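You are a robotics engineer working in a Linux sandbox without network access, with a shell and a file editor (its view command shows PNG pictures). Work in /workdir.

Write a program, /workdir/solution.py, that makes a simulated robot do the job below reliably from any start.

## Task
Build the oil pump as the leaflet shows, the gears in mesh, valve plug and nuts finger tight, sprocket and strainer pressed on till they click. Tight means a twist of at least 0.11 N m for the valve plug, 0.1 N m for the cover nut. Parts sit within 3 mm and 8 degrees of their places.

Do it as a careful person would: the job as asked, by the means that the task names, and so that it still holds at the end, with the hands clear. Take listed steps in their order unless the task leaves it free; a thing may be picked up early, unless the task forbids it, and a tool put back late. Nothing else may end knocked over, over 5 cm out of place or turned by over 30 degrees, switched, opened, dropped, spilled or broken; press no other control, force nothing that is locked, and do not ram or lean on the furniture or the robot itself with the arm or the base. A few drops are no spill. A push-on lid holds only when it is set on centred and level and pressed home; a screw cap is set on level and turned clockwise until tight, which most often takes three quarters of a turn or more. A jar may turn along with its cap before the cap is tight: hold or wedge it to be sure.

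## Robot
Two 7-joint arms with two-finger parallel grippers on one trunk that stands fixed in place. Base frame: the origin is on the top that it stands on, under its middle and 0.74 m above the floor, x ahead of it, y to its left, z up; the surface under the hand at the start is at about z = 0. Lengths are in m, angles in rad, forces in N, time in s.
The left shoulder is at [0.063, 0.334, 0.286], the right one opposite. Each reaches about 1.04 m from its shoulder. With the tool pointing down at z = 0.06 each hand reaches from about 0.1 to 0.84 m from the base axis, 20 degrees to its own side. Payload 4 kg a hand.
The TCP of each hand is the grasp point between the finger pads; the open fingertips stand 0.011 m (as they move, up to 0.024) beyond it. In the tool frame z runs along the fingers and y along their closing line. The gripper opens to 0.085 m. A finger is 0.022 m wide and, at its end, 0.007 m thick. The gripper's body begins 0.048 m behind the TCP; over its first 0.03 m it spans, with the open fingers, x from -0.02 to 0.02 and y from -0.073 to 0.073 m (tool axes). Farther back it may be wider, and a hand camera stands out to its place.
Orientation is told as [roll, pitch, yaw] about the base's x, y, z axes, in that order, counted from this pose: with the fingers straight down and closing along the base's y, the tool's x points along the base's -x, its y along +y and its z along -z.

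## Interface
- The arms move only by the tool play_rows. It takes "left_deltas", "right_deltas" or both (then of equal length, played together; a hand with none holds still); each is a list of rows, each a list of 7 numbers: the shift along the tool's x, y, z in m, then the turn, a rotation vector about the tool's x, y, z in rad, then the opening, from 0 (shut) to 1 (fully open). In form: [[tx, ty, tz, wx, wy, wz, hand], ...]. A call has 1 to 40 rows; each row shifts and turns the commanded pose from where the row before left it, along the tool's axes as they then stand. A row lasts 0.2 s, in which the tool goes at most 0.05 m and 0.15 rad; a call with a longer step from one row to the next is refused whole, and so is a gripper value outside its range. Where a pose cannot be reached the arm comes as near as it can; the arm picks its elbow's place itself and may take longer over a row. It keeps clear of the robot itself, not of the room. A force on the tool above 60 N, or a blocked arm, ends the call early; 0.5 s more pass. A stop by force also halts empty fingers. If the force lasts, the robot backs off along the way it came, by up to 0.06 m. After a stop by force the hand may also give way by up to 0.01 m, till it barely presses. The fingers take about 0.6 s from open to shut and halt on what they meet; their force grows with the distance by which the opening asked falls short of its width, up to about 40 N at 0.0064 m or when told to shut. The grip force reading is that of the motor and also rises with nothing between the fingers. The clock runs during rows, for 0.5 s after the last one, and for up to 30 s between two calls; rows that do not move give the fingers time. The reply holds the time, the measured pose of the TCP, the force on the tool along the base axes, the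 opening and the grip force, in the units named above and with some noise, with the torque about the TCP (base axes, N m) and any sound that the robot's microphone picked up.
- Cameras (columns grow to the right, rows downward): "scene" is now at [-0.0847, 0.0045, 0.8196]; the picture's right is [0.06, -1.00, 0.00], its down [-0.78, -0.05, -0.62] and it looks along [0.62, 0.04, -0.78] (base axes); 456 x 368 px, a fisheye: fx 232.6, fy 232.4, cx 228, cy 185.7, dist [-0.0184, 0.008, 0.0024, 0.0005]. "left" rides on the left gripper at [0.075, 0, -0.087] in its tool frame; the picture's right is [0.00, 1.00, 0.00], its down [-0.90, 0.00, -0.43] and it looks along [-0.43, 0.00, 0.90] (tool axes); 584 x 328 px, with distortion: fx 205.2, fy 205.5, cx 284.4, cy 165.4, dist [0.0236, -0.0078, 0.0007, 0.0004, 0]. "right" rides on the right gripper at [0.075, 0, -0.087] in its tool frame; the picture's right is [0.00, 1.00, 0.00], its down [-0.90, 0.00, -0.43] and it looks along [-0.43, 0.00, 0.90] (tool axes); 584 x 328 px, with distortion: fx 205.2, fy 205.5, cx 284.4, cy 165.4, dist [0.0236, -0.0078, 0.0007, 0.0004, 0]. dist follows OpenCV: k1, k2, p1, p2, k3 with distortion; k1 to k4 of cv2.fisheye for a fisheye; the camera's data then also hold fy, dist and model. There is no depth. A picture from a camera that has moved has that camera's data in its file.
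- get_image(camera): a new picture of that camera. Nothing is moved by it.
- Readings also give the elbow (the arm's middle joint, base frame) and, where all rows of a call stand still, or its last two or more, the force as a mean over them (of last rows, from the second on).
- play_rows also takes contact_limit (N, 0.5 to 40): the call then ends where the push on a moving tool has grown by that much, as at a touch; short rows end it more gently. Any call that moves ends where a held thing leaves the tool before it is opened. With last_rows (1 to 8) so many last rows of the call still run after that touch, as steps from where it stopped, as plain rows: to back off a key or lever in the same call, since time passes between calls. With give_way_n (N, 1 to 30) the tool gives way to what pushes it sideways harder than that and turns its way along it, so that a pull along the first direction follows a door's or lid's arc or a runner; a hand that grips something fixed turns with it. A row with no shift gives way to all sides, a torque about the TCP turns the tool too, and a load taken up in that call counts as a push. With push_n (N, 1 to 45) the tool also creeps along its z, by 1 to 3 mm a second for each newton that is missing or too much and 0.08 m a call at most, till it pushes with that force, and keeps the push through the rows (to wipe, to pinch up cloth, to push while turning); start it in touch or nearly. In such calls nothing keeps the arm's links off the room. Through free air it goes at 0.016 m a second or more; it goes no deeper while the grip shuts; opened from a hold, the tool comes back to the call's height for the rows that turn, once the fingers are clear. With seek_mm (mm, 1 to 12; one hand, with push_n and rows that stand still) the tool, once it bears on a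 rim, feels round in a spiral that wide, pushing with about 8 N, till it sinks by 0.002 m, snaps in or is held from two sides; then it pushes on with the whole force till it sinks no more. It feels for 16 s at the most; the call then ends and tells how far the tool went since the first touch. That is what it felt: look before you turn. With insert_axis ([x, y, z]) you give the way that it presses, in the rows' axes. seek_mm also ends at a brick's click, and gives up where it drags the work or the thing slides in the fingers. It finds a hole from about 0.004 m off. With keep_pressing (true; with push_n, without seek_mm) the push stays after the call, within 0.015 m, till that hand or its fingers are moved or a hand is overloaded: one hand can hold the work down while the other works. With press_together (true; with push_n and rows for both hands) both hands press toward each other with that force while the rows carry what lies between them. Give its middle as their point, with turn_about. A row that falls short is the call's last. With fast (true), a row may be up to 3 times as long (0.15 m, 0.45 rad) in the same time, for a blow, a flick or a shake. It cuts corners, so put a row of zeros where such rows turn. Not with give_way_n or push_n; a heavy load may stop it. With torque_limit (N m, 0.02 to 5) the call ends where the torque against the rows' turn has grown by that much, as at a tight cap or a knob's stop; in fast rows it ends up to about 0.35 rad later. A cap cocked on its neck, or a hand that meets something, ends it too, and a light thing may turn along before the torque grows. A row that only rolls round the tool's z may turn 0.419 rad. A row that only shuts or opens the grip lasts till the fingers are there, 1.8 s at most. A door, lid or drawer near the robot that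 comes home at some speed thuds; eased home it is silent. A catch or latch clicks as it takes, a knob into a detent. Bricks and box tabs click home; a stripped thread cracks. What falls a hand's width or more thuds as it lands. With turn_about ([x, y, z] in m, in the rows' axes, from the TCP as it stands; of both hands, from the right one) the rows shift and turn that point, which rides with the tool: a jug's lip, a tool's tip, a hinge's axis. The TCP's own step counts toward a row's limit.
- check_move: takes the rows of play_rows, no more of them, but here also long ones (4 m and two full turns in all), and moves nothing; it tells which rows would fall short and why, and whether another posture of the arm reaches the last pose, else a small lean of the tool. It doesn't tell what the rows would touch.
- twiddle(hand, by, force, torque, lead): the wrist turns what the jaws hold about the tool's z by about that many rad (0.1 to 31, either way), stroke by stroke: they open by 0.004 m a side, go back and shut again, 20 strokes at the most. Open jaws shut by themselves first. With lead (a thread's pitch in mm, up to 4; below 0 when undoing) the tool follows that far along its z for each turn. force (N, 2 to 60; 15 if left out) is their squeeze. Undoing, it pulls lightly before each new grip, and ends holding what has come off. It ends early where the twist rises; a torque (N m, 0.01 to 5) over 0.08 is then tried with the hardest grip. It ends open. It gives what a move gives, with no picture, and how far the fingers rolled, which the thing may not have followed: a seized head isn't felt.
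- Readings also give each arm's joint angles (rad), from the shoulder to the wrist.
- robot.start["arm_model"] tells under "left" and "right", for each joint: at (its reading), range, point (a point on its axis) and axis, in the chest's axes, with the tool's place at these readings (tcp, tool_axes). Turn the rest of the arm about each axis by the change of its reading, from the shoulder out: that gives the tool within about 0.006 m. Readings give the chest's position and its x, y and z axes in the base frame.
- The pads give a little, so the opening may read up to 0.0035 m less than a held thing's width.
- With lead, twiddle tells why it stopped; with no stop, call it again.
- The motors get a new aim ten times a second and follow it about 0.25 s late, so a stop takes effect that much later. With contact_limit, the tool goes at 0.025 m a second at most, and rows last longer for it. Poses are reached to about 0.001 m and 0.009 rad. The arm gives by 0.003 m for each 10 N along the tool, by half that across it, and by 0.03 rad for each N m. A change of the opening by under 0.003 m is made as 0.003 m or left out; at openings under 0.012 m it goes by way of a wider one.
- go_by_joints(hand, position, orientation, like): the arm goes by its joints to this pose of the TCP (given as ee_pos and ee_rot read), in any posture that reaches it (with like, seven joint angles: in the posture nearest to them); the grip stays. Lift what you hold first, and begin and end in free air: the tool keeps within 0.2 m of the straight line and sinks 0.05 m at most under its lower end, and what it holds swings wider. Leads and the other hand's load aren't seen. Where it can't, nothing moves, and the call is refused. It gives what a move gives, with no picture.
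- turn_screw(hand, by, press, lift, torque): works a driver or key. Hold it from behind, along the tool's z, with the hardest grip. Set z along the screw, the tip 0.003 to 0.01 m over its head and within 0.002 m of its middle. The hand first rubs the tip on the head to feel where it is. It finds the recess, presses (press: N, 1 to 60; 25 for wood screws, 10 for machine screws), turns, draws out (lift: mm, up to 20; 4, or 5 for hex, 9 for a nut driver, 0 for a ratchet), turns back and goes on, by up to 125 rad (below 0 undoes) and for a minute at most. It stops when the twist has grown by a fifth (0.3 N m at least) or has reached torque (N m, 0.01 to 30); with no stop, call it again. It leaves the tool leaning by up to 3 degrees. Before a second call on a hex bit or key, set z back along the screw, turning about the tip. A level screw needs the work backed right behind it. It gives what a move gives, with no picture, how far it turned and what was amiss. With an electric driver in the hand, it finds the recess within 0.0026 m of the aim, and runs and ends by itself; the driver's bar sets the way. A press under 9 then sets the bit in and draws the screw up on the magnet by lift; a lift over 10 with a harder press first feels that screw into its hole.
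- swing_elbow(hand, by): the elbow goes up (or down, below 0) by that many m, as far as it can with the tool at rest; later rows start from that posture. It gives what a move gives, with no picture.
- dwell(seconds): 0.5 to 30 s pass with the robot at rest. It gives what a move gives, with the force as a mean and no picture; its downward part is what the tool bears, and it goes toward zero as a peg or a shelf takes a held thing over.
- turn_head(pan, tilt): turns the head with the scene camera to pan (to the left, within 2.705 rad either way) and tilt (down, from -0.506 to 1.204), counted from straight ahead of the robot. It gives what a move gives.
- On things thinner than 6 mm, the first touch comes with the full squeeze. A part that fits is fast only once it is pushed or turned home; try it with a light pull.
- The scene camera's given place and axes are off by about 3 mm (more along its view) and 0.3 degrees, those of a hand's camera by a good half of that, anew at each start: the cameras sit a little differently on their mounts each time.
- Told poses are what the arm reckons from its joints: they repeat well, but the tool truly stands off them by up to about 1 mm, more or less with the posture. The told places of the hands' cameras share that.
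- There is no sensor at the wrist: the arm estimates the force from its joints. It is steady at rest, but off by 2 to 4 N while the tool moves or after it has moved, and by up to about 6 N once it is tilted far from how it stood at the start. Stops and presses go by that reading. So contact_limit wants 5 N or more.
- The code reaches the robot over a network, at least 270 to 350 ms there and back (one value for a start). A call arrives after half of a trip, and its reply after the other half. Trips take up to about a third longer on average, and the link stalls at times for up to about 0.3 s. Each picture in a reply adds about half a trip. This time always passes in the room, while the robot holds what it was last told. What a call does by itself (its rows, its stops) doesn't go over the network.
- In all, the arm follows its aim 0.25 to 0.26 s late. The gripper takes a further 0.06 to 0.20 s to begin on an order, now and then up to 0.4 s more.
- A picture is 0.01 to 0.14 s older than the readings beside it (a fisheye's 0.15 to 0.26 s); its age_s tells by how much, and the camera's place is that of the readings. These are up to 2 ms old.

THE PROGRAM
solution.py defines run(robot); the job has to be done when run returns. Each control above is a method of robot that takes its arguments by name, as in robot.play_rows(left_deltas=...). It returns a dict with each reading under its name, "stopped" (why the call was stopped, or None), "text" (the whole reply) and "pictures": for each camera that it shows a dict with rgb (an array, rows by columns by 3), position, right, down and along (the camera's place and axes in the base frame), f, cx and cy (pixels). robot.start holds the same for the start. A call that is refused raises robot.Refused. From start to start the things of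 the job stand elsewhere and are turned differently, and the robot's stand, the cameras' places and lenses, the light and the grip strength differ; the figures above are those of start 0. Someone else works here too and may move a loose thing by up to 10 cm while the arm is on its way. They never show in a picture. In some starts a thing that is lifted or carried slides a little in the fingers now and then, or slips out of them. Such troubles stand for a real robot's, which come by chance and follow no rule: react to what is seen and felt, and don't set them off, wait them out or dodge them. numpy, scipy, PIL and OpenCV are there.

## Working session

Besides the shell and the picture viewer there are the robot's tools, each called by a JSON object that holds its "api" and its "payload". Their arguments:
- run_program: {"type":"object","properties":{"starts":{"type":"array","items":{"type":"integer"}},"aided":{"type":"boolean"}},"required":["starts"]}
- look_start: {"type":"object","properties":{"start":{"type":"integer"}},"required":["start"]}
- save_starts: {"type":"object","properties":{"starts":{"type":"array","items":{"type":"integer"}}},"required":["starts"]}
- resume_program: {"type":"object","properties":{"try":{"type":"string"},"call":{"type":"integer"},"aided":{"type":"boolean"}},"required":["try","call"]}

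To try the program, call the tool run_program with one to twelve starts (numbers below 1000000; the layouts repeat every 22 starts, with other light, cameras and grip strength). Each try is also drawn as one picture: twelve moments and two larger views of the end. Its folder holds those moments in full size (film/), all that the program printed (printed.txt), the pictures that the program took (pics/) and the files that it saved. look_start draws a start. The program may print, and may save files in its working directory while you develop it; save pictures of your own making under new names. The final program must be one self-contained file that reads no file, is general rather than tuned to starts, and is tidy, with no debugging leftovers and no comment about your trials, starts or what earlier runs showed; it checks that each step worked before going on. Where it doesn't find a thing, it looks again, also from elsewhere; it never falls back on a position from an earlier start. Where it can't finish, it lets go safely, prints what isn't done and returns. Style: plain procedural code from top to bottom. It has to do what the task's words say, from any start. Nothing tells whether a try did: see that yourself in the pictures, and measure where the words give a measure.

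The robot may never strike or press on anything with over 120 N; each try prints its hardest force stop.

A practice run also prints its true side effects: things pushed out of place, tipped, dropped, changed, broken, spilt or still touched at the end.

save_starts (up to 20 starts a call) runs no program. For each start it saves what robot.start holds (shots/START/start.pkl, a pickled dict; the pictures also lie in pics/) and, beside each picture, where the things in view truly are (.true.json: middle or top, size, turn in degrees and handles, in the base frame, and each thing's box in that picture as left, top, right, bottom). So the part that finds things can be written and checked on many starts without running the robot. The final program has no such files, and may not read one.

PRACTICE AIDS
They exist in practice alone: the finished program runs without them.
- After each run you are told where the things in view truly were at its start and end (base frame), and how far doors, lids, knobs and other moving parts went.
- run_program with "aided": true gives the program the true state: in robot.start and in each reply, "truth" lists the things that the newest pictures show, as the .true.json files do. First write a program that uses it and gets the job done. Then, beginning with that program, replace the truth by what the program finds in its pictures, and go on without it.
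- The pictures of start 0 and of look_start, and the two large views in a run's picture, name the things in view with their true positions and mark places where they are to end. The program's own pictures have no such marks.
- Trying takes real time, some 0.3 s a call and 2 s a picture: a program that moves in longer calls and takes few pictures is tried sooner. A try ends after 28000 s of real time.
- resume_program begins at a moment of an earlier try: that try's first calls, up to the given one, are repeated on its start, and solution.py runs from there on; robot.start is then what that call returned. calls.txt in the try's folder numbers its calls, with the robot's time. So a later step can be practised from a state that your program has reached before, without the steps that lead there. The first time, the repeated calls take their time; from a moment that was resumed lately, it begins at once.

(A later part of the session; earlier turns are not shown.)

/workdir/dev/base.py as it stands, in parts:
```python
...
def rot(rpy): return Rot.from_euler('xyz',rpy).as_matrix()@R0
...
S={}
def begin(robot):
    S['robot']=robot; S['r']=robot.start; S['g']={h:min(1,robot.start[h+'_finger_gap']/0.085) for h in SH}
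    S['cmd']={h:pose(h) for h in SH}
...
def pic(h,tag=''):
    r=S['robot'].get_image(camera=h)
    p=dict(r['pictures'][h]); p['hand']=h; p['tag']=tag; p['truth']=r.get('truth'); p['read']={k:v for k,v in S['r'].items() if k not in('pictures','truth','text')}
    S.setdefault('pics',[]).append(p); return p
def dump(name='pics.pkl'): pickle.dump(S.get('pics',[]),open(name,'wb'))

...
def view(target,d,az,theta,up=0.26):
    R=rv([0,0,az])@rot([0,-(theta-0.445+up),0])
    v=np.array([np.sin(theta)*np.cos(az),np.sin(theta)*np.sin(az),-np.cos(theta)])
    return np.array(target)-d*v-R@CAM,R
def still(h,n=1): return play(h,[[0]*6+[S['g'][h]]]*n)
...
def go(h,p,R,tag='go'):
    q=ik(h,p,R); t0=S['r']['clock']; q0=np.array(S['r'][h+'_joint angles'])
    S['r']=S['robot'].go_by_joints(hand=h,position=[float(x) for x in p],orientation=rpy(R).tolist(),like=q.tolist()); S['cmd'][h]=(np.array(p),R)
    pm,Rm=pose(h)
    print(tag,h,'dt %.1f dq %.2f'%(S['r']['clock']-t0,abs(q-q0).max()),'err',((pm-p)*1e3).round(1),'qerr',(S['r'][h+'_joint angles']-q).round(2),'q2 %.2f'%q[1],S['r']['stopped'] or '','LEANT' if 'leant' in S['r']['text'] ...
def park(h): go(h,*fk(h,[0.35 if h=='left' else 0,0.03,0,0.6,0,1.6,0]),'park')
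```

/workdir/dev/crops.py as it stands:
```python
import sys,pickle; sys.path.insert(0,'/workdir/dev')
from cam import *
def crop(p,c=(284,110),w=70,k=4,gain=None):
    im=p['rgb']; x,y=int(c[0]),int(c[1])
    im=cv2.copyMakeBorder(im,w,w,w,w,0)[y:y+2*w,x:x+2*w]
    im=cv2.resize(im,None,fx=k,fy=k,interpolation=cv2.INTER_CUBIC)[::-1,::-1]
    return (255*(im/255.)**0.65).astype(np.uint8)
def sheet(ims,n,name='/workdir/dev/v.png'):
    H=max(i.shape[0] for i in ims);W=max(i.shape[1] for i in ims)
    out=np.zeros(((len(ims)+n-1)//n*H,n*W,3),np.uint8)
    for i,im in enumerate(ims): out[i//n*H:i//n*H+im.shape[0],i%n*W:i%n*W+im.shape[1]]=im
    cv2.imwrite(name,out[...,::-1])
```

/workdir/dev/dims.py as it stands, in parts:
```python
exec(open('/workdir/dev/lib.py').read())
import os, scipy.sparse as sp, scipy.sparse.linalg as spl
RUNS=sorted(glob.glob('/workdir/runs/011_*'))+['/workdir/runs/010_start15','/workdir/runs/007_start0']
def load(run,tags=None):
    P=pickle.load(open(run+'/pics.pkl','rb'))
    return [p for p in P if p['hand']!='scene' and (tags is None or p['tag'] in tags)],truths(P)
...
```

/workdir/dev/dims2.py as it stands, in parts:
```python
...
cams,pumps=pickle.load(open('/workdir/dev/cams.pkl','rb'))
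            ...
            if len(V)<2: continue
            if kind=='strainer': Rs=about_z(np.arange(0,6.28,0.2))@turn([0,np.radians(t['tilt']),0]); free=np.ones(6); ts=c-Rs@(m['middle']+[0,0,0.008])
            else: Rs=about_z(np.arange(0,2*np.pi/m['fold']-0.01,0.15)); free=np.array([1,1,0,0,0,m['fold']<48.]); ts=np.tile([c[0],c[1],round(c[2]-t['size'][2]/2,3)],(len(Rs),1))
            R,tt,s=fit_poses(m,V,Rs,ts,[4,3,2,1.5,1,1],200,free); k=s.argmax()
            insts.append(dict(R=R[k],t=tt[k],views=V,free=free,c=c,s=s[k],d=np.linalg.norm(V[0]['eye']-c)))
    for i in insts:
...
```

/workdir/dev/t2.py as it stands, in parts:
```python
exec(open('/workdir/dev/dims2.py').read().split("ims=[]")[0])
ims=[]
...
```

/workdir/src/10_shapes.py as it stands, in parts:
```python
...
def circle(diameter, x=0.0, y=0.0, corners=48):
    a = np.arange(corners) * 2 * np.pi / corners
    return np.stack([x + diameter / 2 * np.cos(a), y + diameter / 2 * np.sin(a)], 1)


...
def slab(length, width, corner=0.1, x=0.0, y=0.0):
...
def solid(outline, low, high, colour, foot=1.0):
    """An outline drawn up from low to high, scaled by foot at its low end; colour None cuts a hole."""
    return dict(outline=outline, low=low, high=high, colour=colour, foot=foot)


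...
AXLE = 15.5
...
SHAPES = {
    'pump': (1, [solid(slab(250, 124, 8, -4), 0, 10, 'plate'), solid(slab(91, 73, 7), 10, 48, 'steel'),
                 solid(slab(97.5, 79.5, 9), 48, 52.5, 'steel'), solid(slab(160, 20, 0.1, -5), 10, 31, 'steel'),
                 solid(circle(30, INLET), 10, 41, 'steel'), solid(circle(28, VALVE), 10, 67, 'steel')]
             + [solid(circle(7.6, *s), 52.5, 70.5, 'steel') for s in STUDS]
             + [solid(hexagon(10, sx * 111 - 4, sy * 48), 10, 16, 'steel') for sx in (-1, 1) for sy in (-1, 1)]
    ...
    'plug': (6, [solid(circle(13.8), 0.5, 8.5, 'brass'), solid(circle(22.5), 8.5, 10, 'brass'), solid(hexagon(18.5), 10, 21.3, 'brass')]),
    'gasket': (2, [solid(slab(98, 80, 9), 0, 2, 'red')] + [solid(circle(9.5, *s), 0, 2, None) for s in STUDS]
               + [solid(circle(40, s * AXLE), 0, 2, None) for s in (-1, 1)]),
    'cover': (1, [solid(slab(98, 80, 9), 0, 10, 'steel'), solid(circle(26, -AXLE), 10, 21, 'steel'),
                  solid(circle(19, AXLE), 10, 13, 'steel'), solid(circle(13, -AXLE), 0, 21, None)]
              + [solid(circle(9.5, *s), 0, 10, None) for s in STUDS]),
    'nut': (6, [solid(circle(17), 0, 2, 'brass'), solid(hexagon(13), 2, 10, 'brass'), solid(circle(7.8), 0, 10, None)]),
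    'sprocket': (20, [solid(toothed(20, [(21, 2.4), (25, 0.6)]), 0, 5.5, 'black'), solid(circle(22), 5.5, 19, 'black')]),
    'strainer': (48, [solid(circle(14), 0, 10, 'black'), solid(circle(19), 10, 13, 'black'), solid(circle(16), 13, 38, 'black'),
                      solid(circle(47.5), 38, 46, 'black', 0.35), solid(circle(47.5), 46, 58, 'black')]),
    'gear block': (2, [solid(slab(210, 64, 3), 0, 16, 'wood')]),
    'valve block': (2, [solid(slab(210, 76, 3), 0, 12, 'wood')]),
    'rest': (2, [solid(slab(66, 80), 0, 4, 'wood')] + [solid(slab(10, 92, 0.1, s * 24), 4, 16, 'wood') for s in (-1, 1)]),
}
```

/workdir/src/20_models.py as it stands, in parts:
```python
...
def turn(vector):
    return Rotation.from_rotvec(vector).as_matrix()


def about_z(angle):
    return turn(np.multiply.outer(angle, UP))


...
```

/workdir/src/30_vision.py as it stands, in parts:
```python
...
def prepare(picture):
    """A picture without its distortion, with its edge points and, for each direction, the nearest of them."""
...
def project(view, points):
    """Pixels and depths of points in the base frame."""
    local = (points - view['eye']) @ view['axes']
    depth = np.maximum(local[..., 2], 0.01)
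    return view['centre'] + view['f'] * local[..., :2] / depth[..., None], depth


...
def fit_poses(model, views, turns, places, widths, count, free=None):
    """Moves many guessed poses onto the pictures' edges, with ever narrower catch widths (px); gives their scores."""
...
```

View /workdir/dev/v.png

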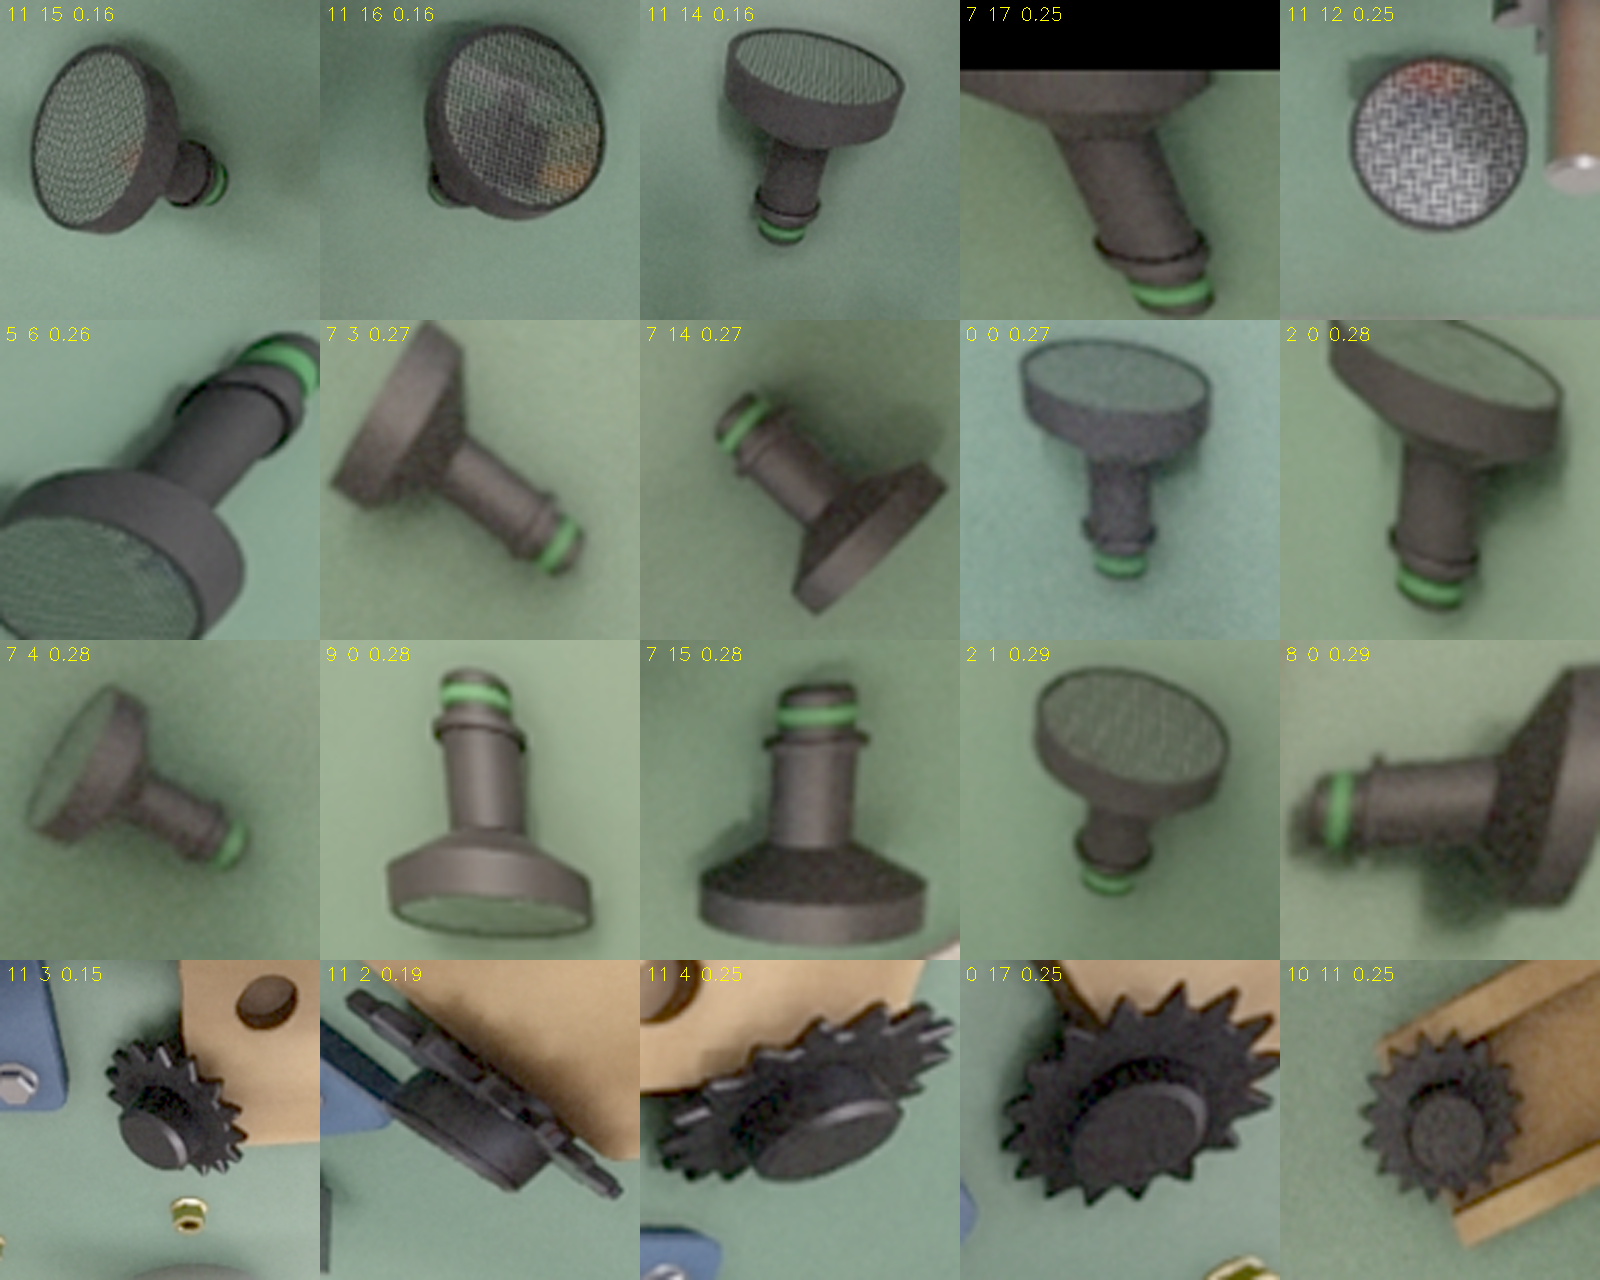

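```bash
cd /workdir && python - <<'EOF'
s=open('src/10_shapes.py').read()
a=s.index("    'strainer':"); b=s.index("    'gear block':")
s=s[:a]+'''    'strainer': (48, [solid(circle(15.6), 0, 11, 'black'), solid(circle(20), 11, 13, 'black'), solid(circle(16), 13, 37, 'black'),
                      solid(circle(47.5), 37, 48, 'black', 0.38), solid(circle(47.5), 48, 58, 'black')]),
'''+s[b:]
s=s.replace("solid(circle(9.5, *s), 0, 2, None)","solid(circle(8.6, *s), 0, 2, None)").replace("circle(40, s * AXLE), 0, 2","circle(40.4, s * AXLE), 0, 2")
s=s.replace("solid(slab(98, 80, 9), 0, 10, 'steel'), solid(circle(26, -AXLE), 10, 21,","solid(slab(97.5, 79.5, 9), 0, 9.5, 'steel'), solid(circle(26, -AXLE), 9.5, 21.5,").replace("circle(19, AXLE), 10, 13,","circle(18, AXLE), 9.5, 13.5,").replace("circle(13, -AXLE), 0, 21,","circle(12.7, -AXLE), 0, 21.5,").replace("*s), 0, 10, None","*s), 0, 9.5, None")
s=s.replace("solid(slab(66, 80), 0, 4, 'wood')] + [solid(slab(10, 92, 0.1, s * 24), 4, 16","solid(slab(66, 86), 0, 5, 'wood')] + [solid(slab(10, 92, 0.1, s * 26), 5, 16")
open('src/10_shapes.py','w').write(s)
s=open('dev/dims2.py').read()
s=s.replace("Rs=about_z(np.arange(0,6.28,0.2))@turn([0,np.radians(t['tilt']),0]); free=np.ones(6); ts=c-Rs@(m['middle']+[0,0,0.008])","Rs=np.repeat(about_z(np.arange(0,6.28,0.15))@turn([0,np.radians(t['tilt']),0]),5,0); free=np.array([1,1,0,0,0,1.]); ts=c-Rs[:,:,2]*np.tile([0.025,0.029,0.033,0.037,0.041],len(Rs)//5)[:,None]; ts[:,2]=t['foot_top_z']-(m['hull']@Rs[0].T)[:,2].min()")
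s=s.replace("R,tt,s=fit_poses(m,V,Rs,ts,[4,3,2,1.5,1,1],200,free); k=s.argmax()","R,tt,s=fit_poses(m,V,Rs,ts,[4,3,2,1.5,1,1],200,free); k=s.argmax()\n            if kind=='strainer': free=np.ones(6); print((R[k].T@(c-tt[k])*1e3).round(1),t['foot_top_z'],end=' ')")
open('dev/dims2.py','w').write(s)
EOF
for n in 16 17 18 19 21 22; do sed -i -E "s/'sprocket': \([0-9]+, \[solid\(toothed\([0-9]+/'sprocket': ($n, [solid(toothed($n/" src/10_shapes.py; echo -n "$n "; python dev/dims2.py sprocket | head -1; done; python dev/dims2.py strainer rest
```

```text
16 sprocket score 0.360
17 sprocket score 0.257
18 sprocket score 0.209
19 sprocket score 0.205
21 sprocket score 0.203
22 sprocket score 0.205Traceback (most recent call last):
  File "/workdir/dev/dims2.py", line 23, in <module>
    if kind=='strainer': Rs=np.repeat(about_z(np.arange(0,6.28,0.15))@turn([0,np.radians(t['tilt']),0]),5,0); free=np.array([1,1,0,0,0,1.]); ts=c-Rs[:,:,2]*np.tile([0.025,0.029,0.033,0.037,0.041],len(Rs)//5)[:,None]; ts[:,2]=t['foot_top_z']-(m['hull']@Rs[0].T)[:,2].min()
                                                                                                                                                                                                                         ~~^^^^^
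ValueError: could not broadcast input array from shape (2,) into shape (210,)
```

```bash
cd /workdir && sed -i -E "s/'sprocket': \([0-9]+, \[solid\(toothed\([0-9]+, \[\(21, 2.4\), \(25, 0.6\)\]/'sprocket': (16, [solid(toothed(16, [(20.5, 3.2), (25, 0.5)]/" src/10_shapes.py; sed -i "s/ts\[:,2\]=t\['foot_top_z'\]/ts[:,2]=t['foot_top_z'][0]/" dev/dims2.py; python dev/dims2.py strainer rest sprocket cover
```

```text
[-12.2  -3.4  36.7] [-0.015, 0.048] [-12.    5.6  37.3] [-0.015, 0.048] [-10.8  -2.8  40.7] [-0.015, 0.048] [-22.  -4.  39.] [-0.024, 0.057] [-10.7  -0.7  41.1] [-0.015, 0.048] [-13.7  -2.9  32.5] [-0.015, 0.048] [-15.2  -1.3  28. ] [-0.015, 0.048] [-12.    2.5  37.3] [-0.015, 0.048] [-13.4   2.7  33.3] [-0.015, 0.048] [-9.7  0.2 44.1] [-0.015, 0.048] strainer score 0.248
  black  at    0.2    0.1 size   15.5   16.1 z   1.7  11.2 | d [ 0.2  0.1 -0.1  0.5  1.7  0.2] match 0.24
  black  at   -0.1    0.3 size   20.1   20.1 z  11.5  12.0 | d [-0.1  0.3  0.1  0.1  0.5 -1. ] match 0.22
  black  at    0.0   -0.2 size   16.5   17.6 z  12.2  37.1 | d [ 0.  -0.2  0.5  1.6 -0.8  0.1] match 0.29
  black  at   -0.1    0.0 size   47.5   47.6 z  37.1  47.7 | d [-0.1  0.  -0.   0.1  0.1 -0.3] match 0.20
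  black  at   -0.1   -0.3 size   47.7   48.0 z  47.6  58.0 | d [-0.1 -0.3  0.2  0.5 -0.4  0. ] match 0.26
   n 10 err [1.458  2.4632] [17.6018 24.2452] s [0.3  0.3  0.31 0.15 0.29 0.34 0.21 0.28 0.3  0.2 ]
[(np.float64(74.4), np.float64(7.5)), (np.float64(72.0), np.float64(9.8)), (np.float64(75.5), np.float64(-0.7)), (np.float64(67.8), np.float64(-15.0)), (np.float64(70.1), np.float64(-2.3)), (np.float64(70.2), np.float64(-5.1)), (np.float64(70.9), np.float64(0.8)), (np.float64(67.0), np.float64(-7.8)), (np.float64(71.4), np.float64(-8.6)), (np.float64(72.5), np.float64(-7.1))]
rest score 0.461
  wood   at    0.1   -0.0 size   66.5   91.7 z   1.8   5.4 | d [ 0.1 -0.   0.5  5.7  1.8  0.4] match 0.41
  wood   at  -26.0    0.0 size   10.0   91.5 z   6.2  16.8 | d [-0.   0.  -0.  -0.5  1.2  0.8] match 0.55
  wood   at   25.9    0.0 size    9.8   91.5 z   6.0  16.6 | d [-0.1  0.  -0.2 -0.5  1.   0.6] match 0.43
   n 23 err [ 0.1753 -0.458 ] [0.8196 0.8988] s [0.24 0.33 0.26 0.59 0.28 0.39 0.26 0.49 0.24 0.49 0.27 0.49 0.3  0.37]
sprocket score 0.410
  black  at    0.3   -0.1 size   49.5   49.4 z   1.9   6.9 | d [ 0.3 -0.1 -0.5 -0.6  1.9  1.4] match 0.42
  black  at   -0.3    0.1 size   22.2   22.0 z   5.7  18.9 | d [-0.3  0.1  0.2 -0.   0.2 -0.1] match 0.39
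   n 5 err [0.5923 0.0184] [0.7939 0.4234] s [0.41 0.48 0.5  0.44 0.42]
cover score 0.589
  steel  at   -0.0    0.0 size   97.0   79.1 z   1.1   9.5 | d [-0.   0.  -0.5 -0.4  1.1 -0. ] match 0.59
  steel  at  -15.6   -0.1 size   25.9   25.9 z  10.2  22.2 | d [-0.1 -0.1 -0.1 -0.1  0.7  0.7] match 0.62
  steel  at   15.6   -0.0 size   17.6   17.5 z   9.9  13.8 | d [ 0.1 -0.  -0.4 -0.5  0.4  0.3] match 0.57
  None   at  -15.6   -0.0 size   12.8   12.6 z   0.2  21.7 | d [-0.1 -0.   0.1 -0.1  0.2  0.2] match 0.68
  None   at  -37.9  -29.0 size    9.5    9.4 z   0.0   9.4 | d [ 0.1 -0.   0.  -0.1  0.  -0.1] match 0.55
  None   at  -38.0   29.0 size    9.5    9.3 z  -0.2   9.4 | d [-0.   0.  -0.  -0.2 -0.2 -0.1] match 0.56
  None   at   38.1  -28.9 size    9.7    9.5 z   0.1   9.4 | d [ 0.1  0.1  0.2 -0.   0.1 -0.1] match 0.61
  None   at   38.0   29.0 size    9.6    9.4 z   0.0   9.3 | d [ 0.   0.   0.1 -0.1  0.  -0.2] match 0.50
   n 7 err [ 0.1631 -0.3287] [0.8018 0.9135] s [0.49 0.68 0.6  0.69 0.54 0.54 0.5 ]
```

View /workdir/dev/v.png

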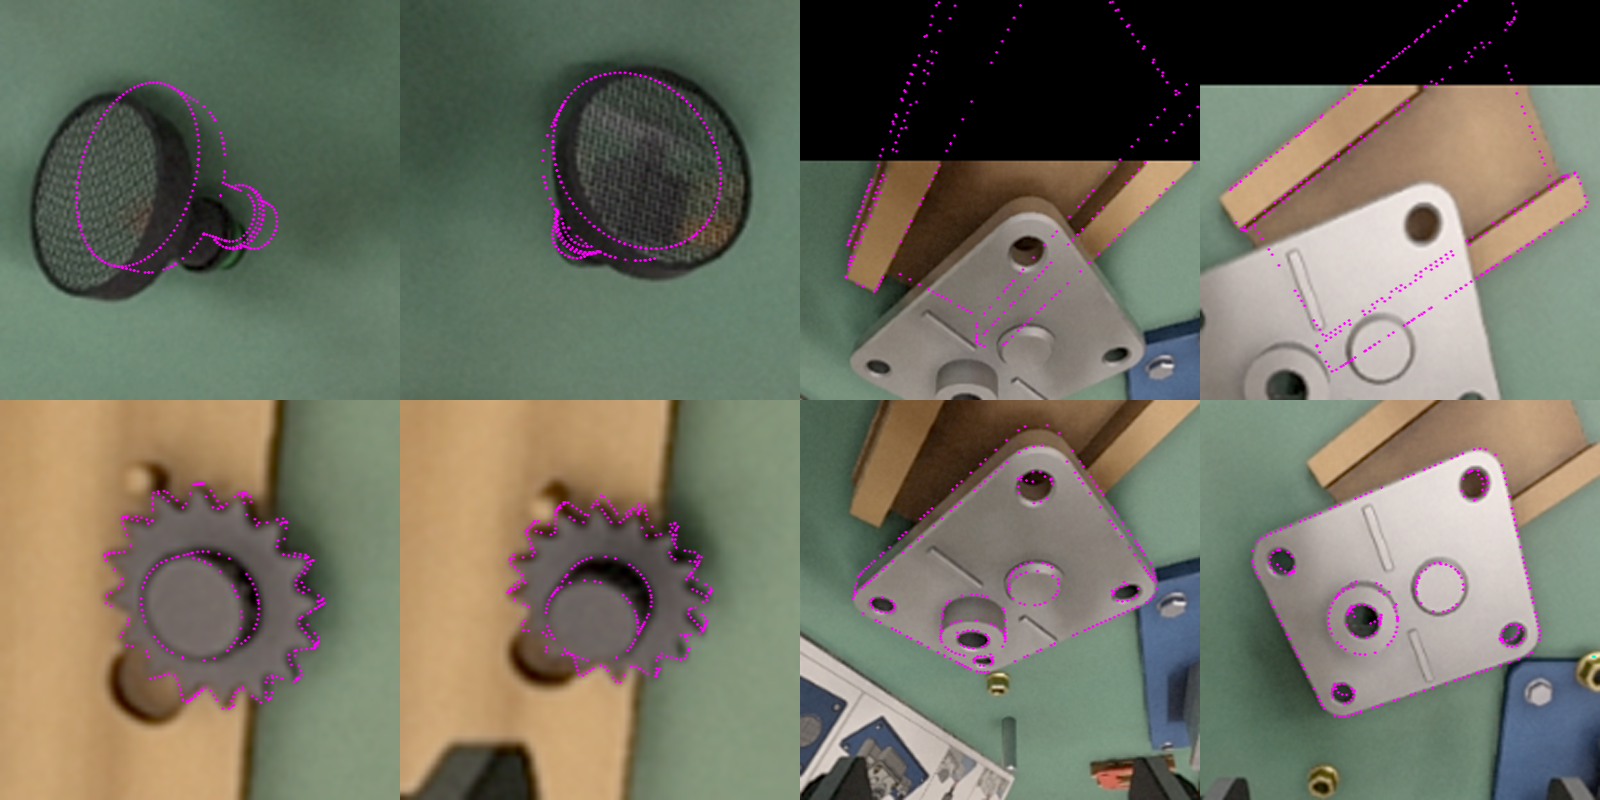

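```bash
cd /workdir && python - <<'EOF'
s=open('src/10_shapes.py').read()
s=s.replace("(25, 0.5)]), 0, 5.5, 'black'), solid(circle(22), 5.5, 19, 'black')","(24.8, 0.5)]), 2.5, 7, 'black'), solid(circle(22), 0, 19, 'black')")
s=s.replace("slab(66, 86), 0, 5,","slab(66, 92), 0, 5.5,").replace("s * 26), 5, 16","s * 26), 5.5, 16.3")
open('src/10_shapes.py','w').write(s)
EOF
sed -i "s/ts\[:,2\]=t\['foot_top_z'\]\[0\]/ts[:,2]=0/" dev/dims2.py; python dev/dims2.py strainer sprocket
```

```text
[ 0.4 -0.7 27.2] [-0.015, 0.048] [ 0.9 -1.2 28.8] [-0.015, 0.048] [ 1.  -0.8 29.1] [-0.015, 0.048] [-0.1 -1.2 28.9] [-0.024, 0.057] [ 1.2 -0.2 29.6] [-0.015, 0.048] [ 0.5  1.2 27.5] [-0.015, 0.048] [ 0.8 -0.4 28.6] [-0.015, 0.048] [ 1.2 -0.1 29.7] [-0.015, 0.048] [ 0.8 -0.2 28.5] [-0.015, 0.048] [ 0.4 -1.2 27.5] [-0.015, 0.048] strainer score 0.520
  black  at    0.2    0.0 size   15.8   15.9 z  -0.1  11.1 | d [ 0.2  0.   0.2  0.3 -0.1  0.1] match 0.51
  black  at   -0.2    0.0 size   20.9   21.5 z  11.5  12.4 | d [-0.2  0.   0.9  1.5  0.5 -0.6] match 0.34
  black  at    0.0    0.0 size   16.7   18.0 z  14.0  37.1 | d [0.  0.  0.7 2.  1.  0.1] match 0.40
  black  at   -0.3   -0.1 size   47.6   47.4 z  37.3  47.7 | d [-0.3 -0.1  0.1 -0.1  0.3 -0.3] match 0.55
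  black  at    0.2   -0.0 size   48.0   47.8 z  47.4  57.6 | d [ 0.2 -0.   0.5  0.3 -0.6 -0.4] match 0.63
   n 10 err [2.238  0.0679] [16.0598 21.6134] s [0.55 0.54 0.61 0.39 0.56 0.53 0.41 0.44 0.56 0.52]
[(np.float64(72.5), np.float64(8.6)), (np.float64(71.0), np.float64(7.8)), (np.float64(71.8), np.float64(8.2)), (np.float64(71.1), np.float64(9.3)), (np.float64(71.0), np.float64(8.1)), (np.float64(71.1), np.float64(7.2)), (np.float64(71.2), np.float64(7.7)), (np.float64(71.4), np.float64(7.6)), (np.float64(71.0), np.float64(8.0)), (np.float64(71.3), np.float64(7.4))]
sprocket score 0.415
  black  at    0.2   -0.3 size   49.4   49.3 z   2.9   7.3 | d [ 0.2 -0.3 -0.2 -0.3  0.4  0.3] match 0.43
  black  at   -0.2    0.3 size   21.9   22.1 z   0.0  19.3 | d [-0.2  0.3 -0.1  0.1  0.   0.3] match 0.36
   n 5 err [0.7163 0.3876] [0.8443 0.4815] s [0.48 0.49 0.5  0.46 0.5 ]
```

```bash
cd /workdir && python - <<'EOF'
s=open('src/10_shapes.py').read()
s=s.replace("solid(circle(15.6), 0, 11, 'black'), solid(circle(20), 11, 13, 'black'), solid(circle(16), 13, 37, 'black')","solid(circle(15.8), 0, 11.3, 'black'), solid(circle(21), 11.3, 13, 'black'), solid(circle(17.4), 13, 37, 'black')").replace("solid(circle(47.5), 37, 48, 'black', 0.38), solid(circle(47.5), 48, 58, 'black')","solid(circle(47.8), 37, 47.5, 'black', 0.38), solid(circle(47.8), 47.5, 57.8, 'black')")
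open('src/10_shapes.py','w').write(s)
EOF
cat > dev/exp4.py <<'EOF'
def run(robot):
    sys.stdout=open("log.txt","w",buffering=1)
    begin(robot)
    park('right'); park('left')
    c=np.array([0.33,0.12,0.24])
    go(h:='left',c,rot([0,0,0]))
    p,R=view(c+[0,0,0.06],0.27,np.pi/2,np.pi/2,0.1)
    for R2 in (R,):
        go('right',p,R2)
    pic('right','side')
    go('left',c,rot([0,0,-np.pi/2]))
    for g in (1,0.5,0.15,0):
        S['g']['left']=g; still('left',3); pic('right','front%.2f'%g); pic('left','own%.2f'%g)
    go('left',c,rot([0,0,0])); pic('right','side0')
    dump()
EOF
cat dev/base.py dev/exp4.py > solution.py
```

```text
(no output)
```

{"api": "run_program", "payload": {"starts": [0], "aided": true}}

```text
start 0: the program ran to its end; ended at 71 s after 20 calls; force stops 0; side effects: none; picture: runs/012_start0/film.png
truly, at the start (base frame, m): idler spindle middle [0.46, -0.141, 0.023], turned -27.0 degrees; idler gear middle [0.213, -0.214, 0.018], turned -143.0 degrees; drive gear middle [0.33, 0.155, 0.037], turned -58.0 degrees; relief spring middle [0.308, -0.083, 0.022], turned -104.0 degrees; red gasket middle [0.372, 0.053, 0.017], turned -90.0 degrees; pump cover middle [0.4, -0.314, 0.026], turned -160.0 degrees; valve plug middle [0.34, -0.464, 0.011], turned -31.0 degrees; cover nut middle [0.442, -0.213, 0.005], turned 97.0 degrees; cover nut middle [0.311, -0.28, 0.015], turned -165.0 degrees; drive sprocket middle [0.23, -0.313, 0.019], turned -107.0 degrees; pickup strainer middle [0.373, 0.248, 0.016], turned -12.0 degrees; cover rest middle [0.379, -0.361, 0.008], turned -57.0 degrees; valve block middle [0.257, -0.423, 0.012], turned -85.0 degrees; leaflet middle [0.616, -0.167, 0.133], turned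 -90.0 degrees; gasket rest middle [0.372, 0.053, 0.008], turned -90.0 degrees; gear block middle [0.257, 0.103, 0.008], turned -90.0 degrees
truly, at the end (base frame, m): idler gear middle [0.213, -0.214, 0.018], turned -143.0 degrees; drive gear middle [0.33, 0.155, 0.037], turned -58.0 degrees; red gasket middle [0.372, 0.053, 0.017], turned -90.0 degrees; pump cover middle [0.4, -0.314, 0.026], turned -160.0 degrees; drive sprocket middle [0.23, -0.313, 0.019], turned -107.0 degrees; pickup strainer middle [0.373, 0.248, 0.016], turned -12.0 degrees; gear block middle [0.257, 0.103, 0.008], turned -90.0 degrees; gasket rest middle [0.372, 0.053, 0.008], turned -90.0 degrees; leaflet middle [0.616, -0.167, 0.133], turned -90.0 degrees
```

```bash
cd /workdir && cat runs/012_start0/log.txt && cat > dev/t3.py <<'EOF'
exec(open('/workdir/dev/lib.py').read())
P=pickle.load(open('/workdir/runs/012_start0/pics.pkl','rb'))
ims=[]
for p in P:
    if p['hand']!='right' or p['tag'] in('side','front0.50'): continue
    v=prepare(p); r=p['read']; c=np.array(r['left_ee_pos']); print(p['tag'],r['left_finger_gap'])
    res=0.0004
    X,Z=np.meshgrid(np.arange(-0.14,0.14,res),np.arange(0.23,-0.04,-res))
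    uv=project(v,c+np.stack([X,0*X,Z],-1))[0].astype(np.float32)
    im=cv2.remap(v['rgb'],uv[...,0],uv[...,1],cv2.INTER_CUBIC); im=(255*(im.clip(0,255)/255)**0.55).astype(np.uint8)
    for a in range(-140,141,20):
        x=int((a/1e3+0.14)/res); im[:,min(x,im.shape[1]-1)][::3]=(255,255,0); cv2.putText(im,str(a),(x-10,12),0,0.4,(255,0,0))
    for a in range(-20,221,20):
        y=int((0.23-a/1e3)/res); im[y][::3]=(255,255,0); cv2.putText(im,str(a),(0,y),0,0.4,(255,0,0))
    ims.append(im)
sheet(ims,2)
EOF
python dev/t3.py
```

```text
park right dt 8.1 dq 2.30 err [ 0.4  0.2 -0.2] qerr [ 0.09 -0.01  0.1   0.01 -0.01 -0.01  0.  ] q2 0.03  
park left dt 7.7 dq 2.34 err [-0.5 -0.3 -0.1] qerr [ 0.07  0.    0.09 -0.   -0.02  0.    0.01] q2 0.03  
go left dt 8.2 dq 2.47 err [0.  0.1 0. ] qerr [-0.08  0.   -0.09 -0.    0.02 -0.   -0.02] q2 0.16  
go right dt 5.4 dq 1.70 err [-0.1 -0.   0.3] qerr [ 0.02  0.    0.03 -0.    0.    0.01  0.  ] q2 0.20  
go left dt 15.1 dq 4.69 err [-0.6  0.  -0.2] qerr [-0.01 -0.   -0.    0.   -0.   -0.    0.01] q2 0.16  
go left dt 15.7 dq 4.70 err [-0.2 -0.2  0.1] qerr [-0.09  0.   -0.1  -0.    0.02  0.   -0.02] q2 0.16  
front1.00 0.0853
front0.15 0.0127
front0.00 0.0
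side0 0.0
```

View /workdir/dev/v.png

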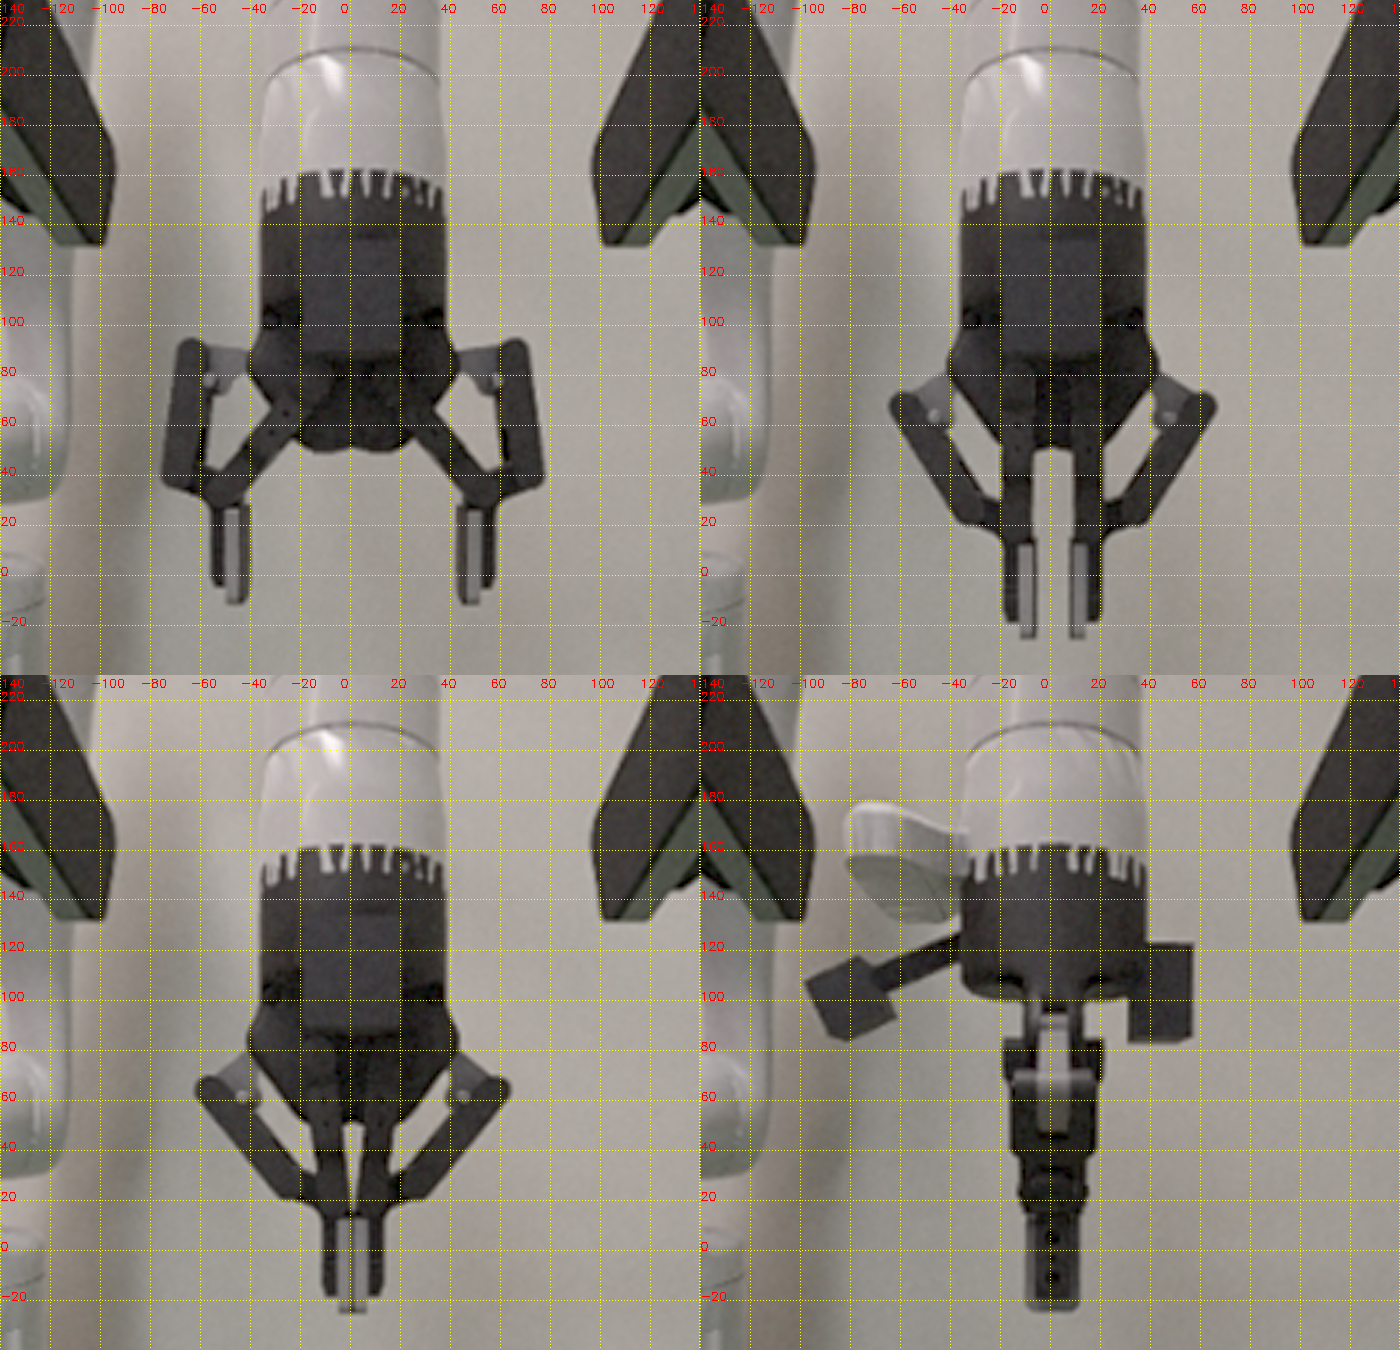

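```bash
cd /workdir
cat > dev/t4.py <<'EOF'
exec(open('/workdir/dev/dims.py').read().split("if __name__")[0])
cams,pumps=pickle.load(open('/workdir/dev/cams.pkl','rb'))
for run,pu in zip(RUNS,pumps):
    P,T=load(run); print(run[-8:],pu[1][:2].round(3),'; '.join('%s %d,%d,%d%s'%(t['kind'][:6],*(np.array(t['centre'])*1e3).round(),' T%d'%t['tilt'] if t['tilt']>1 else '') for t in sorted(T,key=lambda t:t['kind']) if t['kind'] not in('rest','gear block','valve block','leaflet')))
EOF
python dev/t4.py
```

```text
1_start0 [ 0.287 -0.163] cover 400,-314,26; drive  330,155,37; gasket 372,53,17; idler  213,-214,18 T23; nut 442,-213,5; nut 311,-280,15; nut 130,-225,5; nut 157,-324,5; piston 173,-434,12; plug 340,-464,11; reflec 228,-956,24; spindl 460,-141,23; spring 308,-83,22; sprock 230,-313,19 T32; strain 373,248,16 T71
1_start1 [0.237 0.187] cover 340,186,16 T7; drive  405,302,37; gasket 309,414,17; idler  147,407,12; nut 410,117,5; nut 271,-120,5; nut 90,248,5; nut 93,160,5; piston 164,-217,7 T90; plug 438,0,11; reflec 178,-606,24; spindl 332,274,23; spring 267,-58,12; sprock 106,33,10; strain 445,504,16 T71
_start14 [ 0.288 -0.162] blue s 338,-1024,18; cover 404,-460,20 T10; drive  149,-128,37; gasket 398,37,17; idler  322,-71,22; nut 230,-297,7 T101; nut 247,-96,15; nut 495,-359,5; nut 419,-206,5; piston 430,-142,12; plug 388,-286,11; reflec 228,-956,24; seal r 338,-1024,9; spindl 182,13,23; spring 468,-192,12; sprock 181,-365,10; strain 401,186,16 T71
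1_start2 [0.186 0.137] cover 321,-179,20 T10; drive  276,578,37; gasket 303,331,25 T29; idler  299,290,18 T25; nut 156,212,15; nut 0,-80,5; nut 162,-123,17; nut 24,-149,5; piston 66,175,12; plug 70,36,11; reflec 128,-656,24; spindl 352,145,23; spring 177,20,22; sprock 250,-58,16 T24; strain 6,428,16 T71
_start20 [ 0.287 -0.163] cover 464,-155,11; drive  208,-195,37; gasket 440,33,17; idler  474,48,30; nut 408,-280,5; nut 382,-193,5; nut 163,-247,5; nut 188,-404,17; piston 365,-319,12; plug 288,-486,11; spindl 121,-185,23; spring 287,-294,12; sprock 413,-459,15 T20; strain 144,-116,17 T71
1_start5 [ 0.286 -0.162] blue s 338,-1024,18; cover 444,-267,11; drive  414,-119,37; gasket 428,73,17; idler  338,186,12; nut 285,-322,5; nut 533,-343,5; nut 277,-396,17; nut 362,-277,5; piston 484,-401,12; plug 72,-440,11; reflec 228,-956,24; spindl 97,-25,23; spring 180,-250,12; sprock 317,-531,13 T16; strain 136,-76,16 T71
1_start6 [ 0.288 -0.163] cover 412,-492,11; drive  247,-18,37; gasket 370,76,17; idler  364,-34,17 T20; nut 337,-123,15; nut 455,-362,5; nut 319,-439,8 T93; nut 184,-524,5; piston 274,-603,12; plug 185,-249,11; spindl 149,-12,23; spring 397,-263,12; sprock 177,-458,10; strain 176,217,16 T71
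1_start7 [ 0.238 -0.112] cover 320,-202,20 T12; drive  99,134,37; gasket 340,122,17; idler  253,312,12; nut 309,-489,5; nut 421,-176,5; nut 125,37,5; nut 138,-65,5; piston 354,-400,12; plug 439,-412,11; reflec 178,-906,24; spindl 64,215,23; spring 246,-220,22; sprock 214,-413,22; strain 377,-26,16 T71
1_start8 [ 0.288 -0.161] cover 394,-73,11; drive  281,-28,30 T43; gasket 396,81,17; idler  196,-184,12; nut 297,-280,15; nut 425,-540,5; nut 113,-141,5; nut 126,-274,5; piston 478,-372,12; plug 397,-462,11; reflec 228,-956,24; spindl 392,-188,23; spring 204,-86,12; sprock 377,-331,10; strain 181,191,16 T71
1_start9 [ 0.287 -0.162] cover 365,-72,20 T10; drive  76,67,37; gasket 386,53,17; idler  200,-67,12; nut 423,-151,5; nut 365,-447,5; nut 450,-290,5; nut 393,-250,5; piston 469,-469,12; plug 192,-334,11; reflec 228,-956,24; spindl 321,-298,23; spring 463,-203,12; sprock 306,-494,20 T36; strain 416,218,16 T71
_start15 [ 0.187 -0.061] cover 351,-111,11; drive  344,255,37; gasket 291,132,17; idler  176,60,22; nut 245,-154,15; nut 255,-467,5; nut 117,-71,9 T46; nut 163,-120,15; piston 267,-105,12; plug -1,-395,11; reflec 128,-856,24; spindl 302,-25,23; spring 112,-136,12; sprock 301,-254,18 T16; strain 1,142,16 T71
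```

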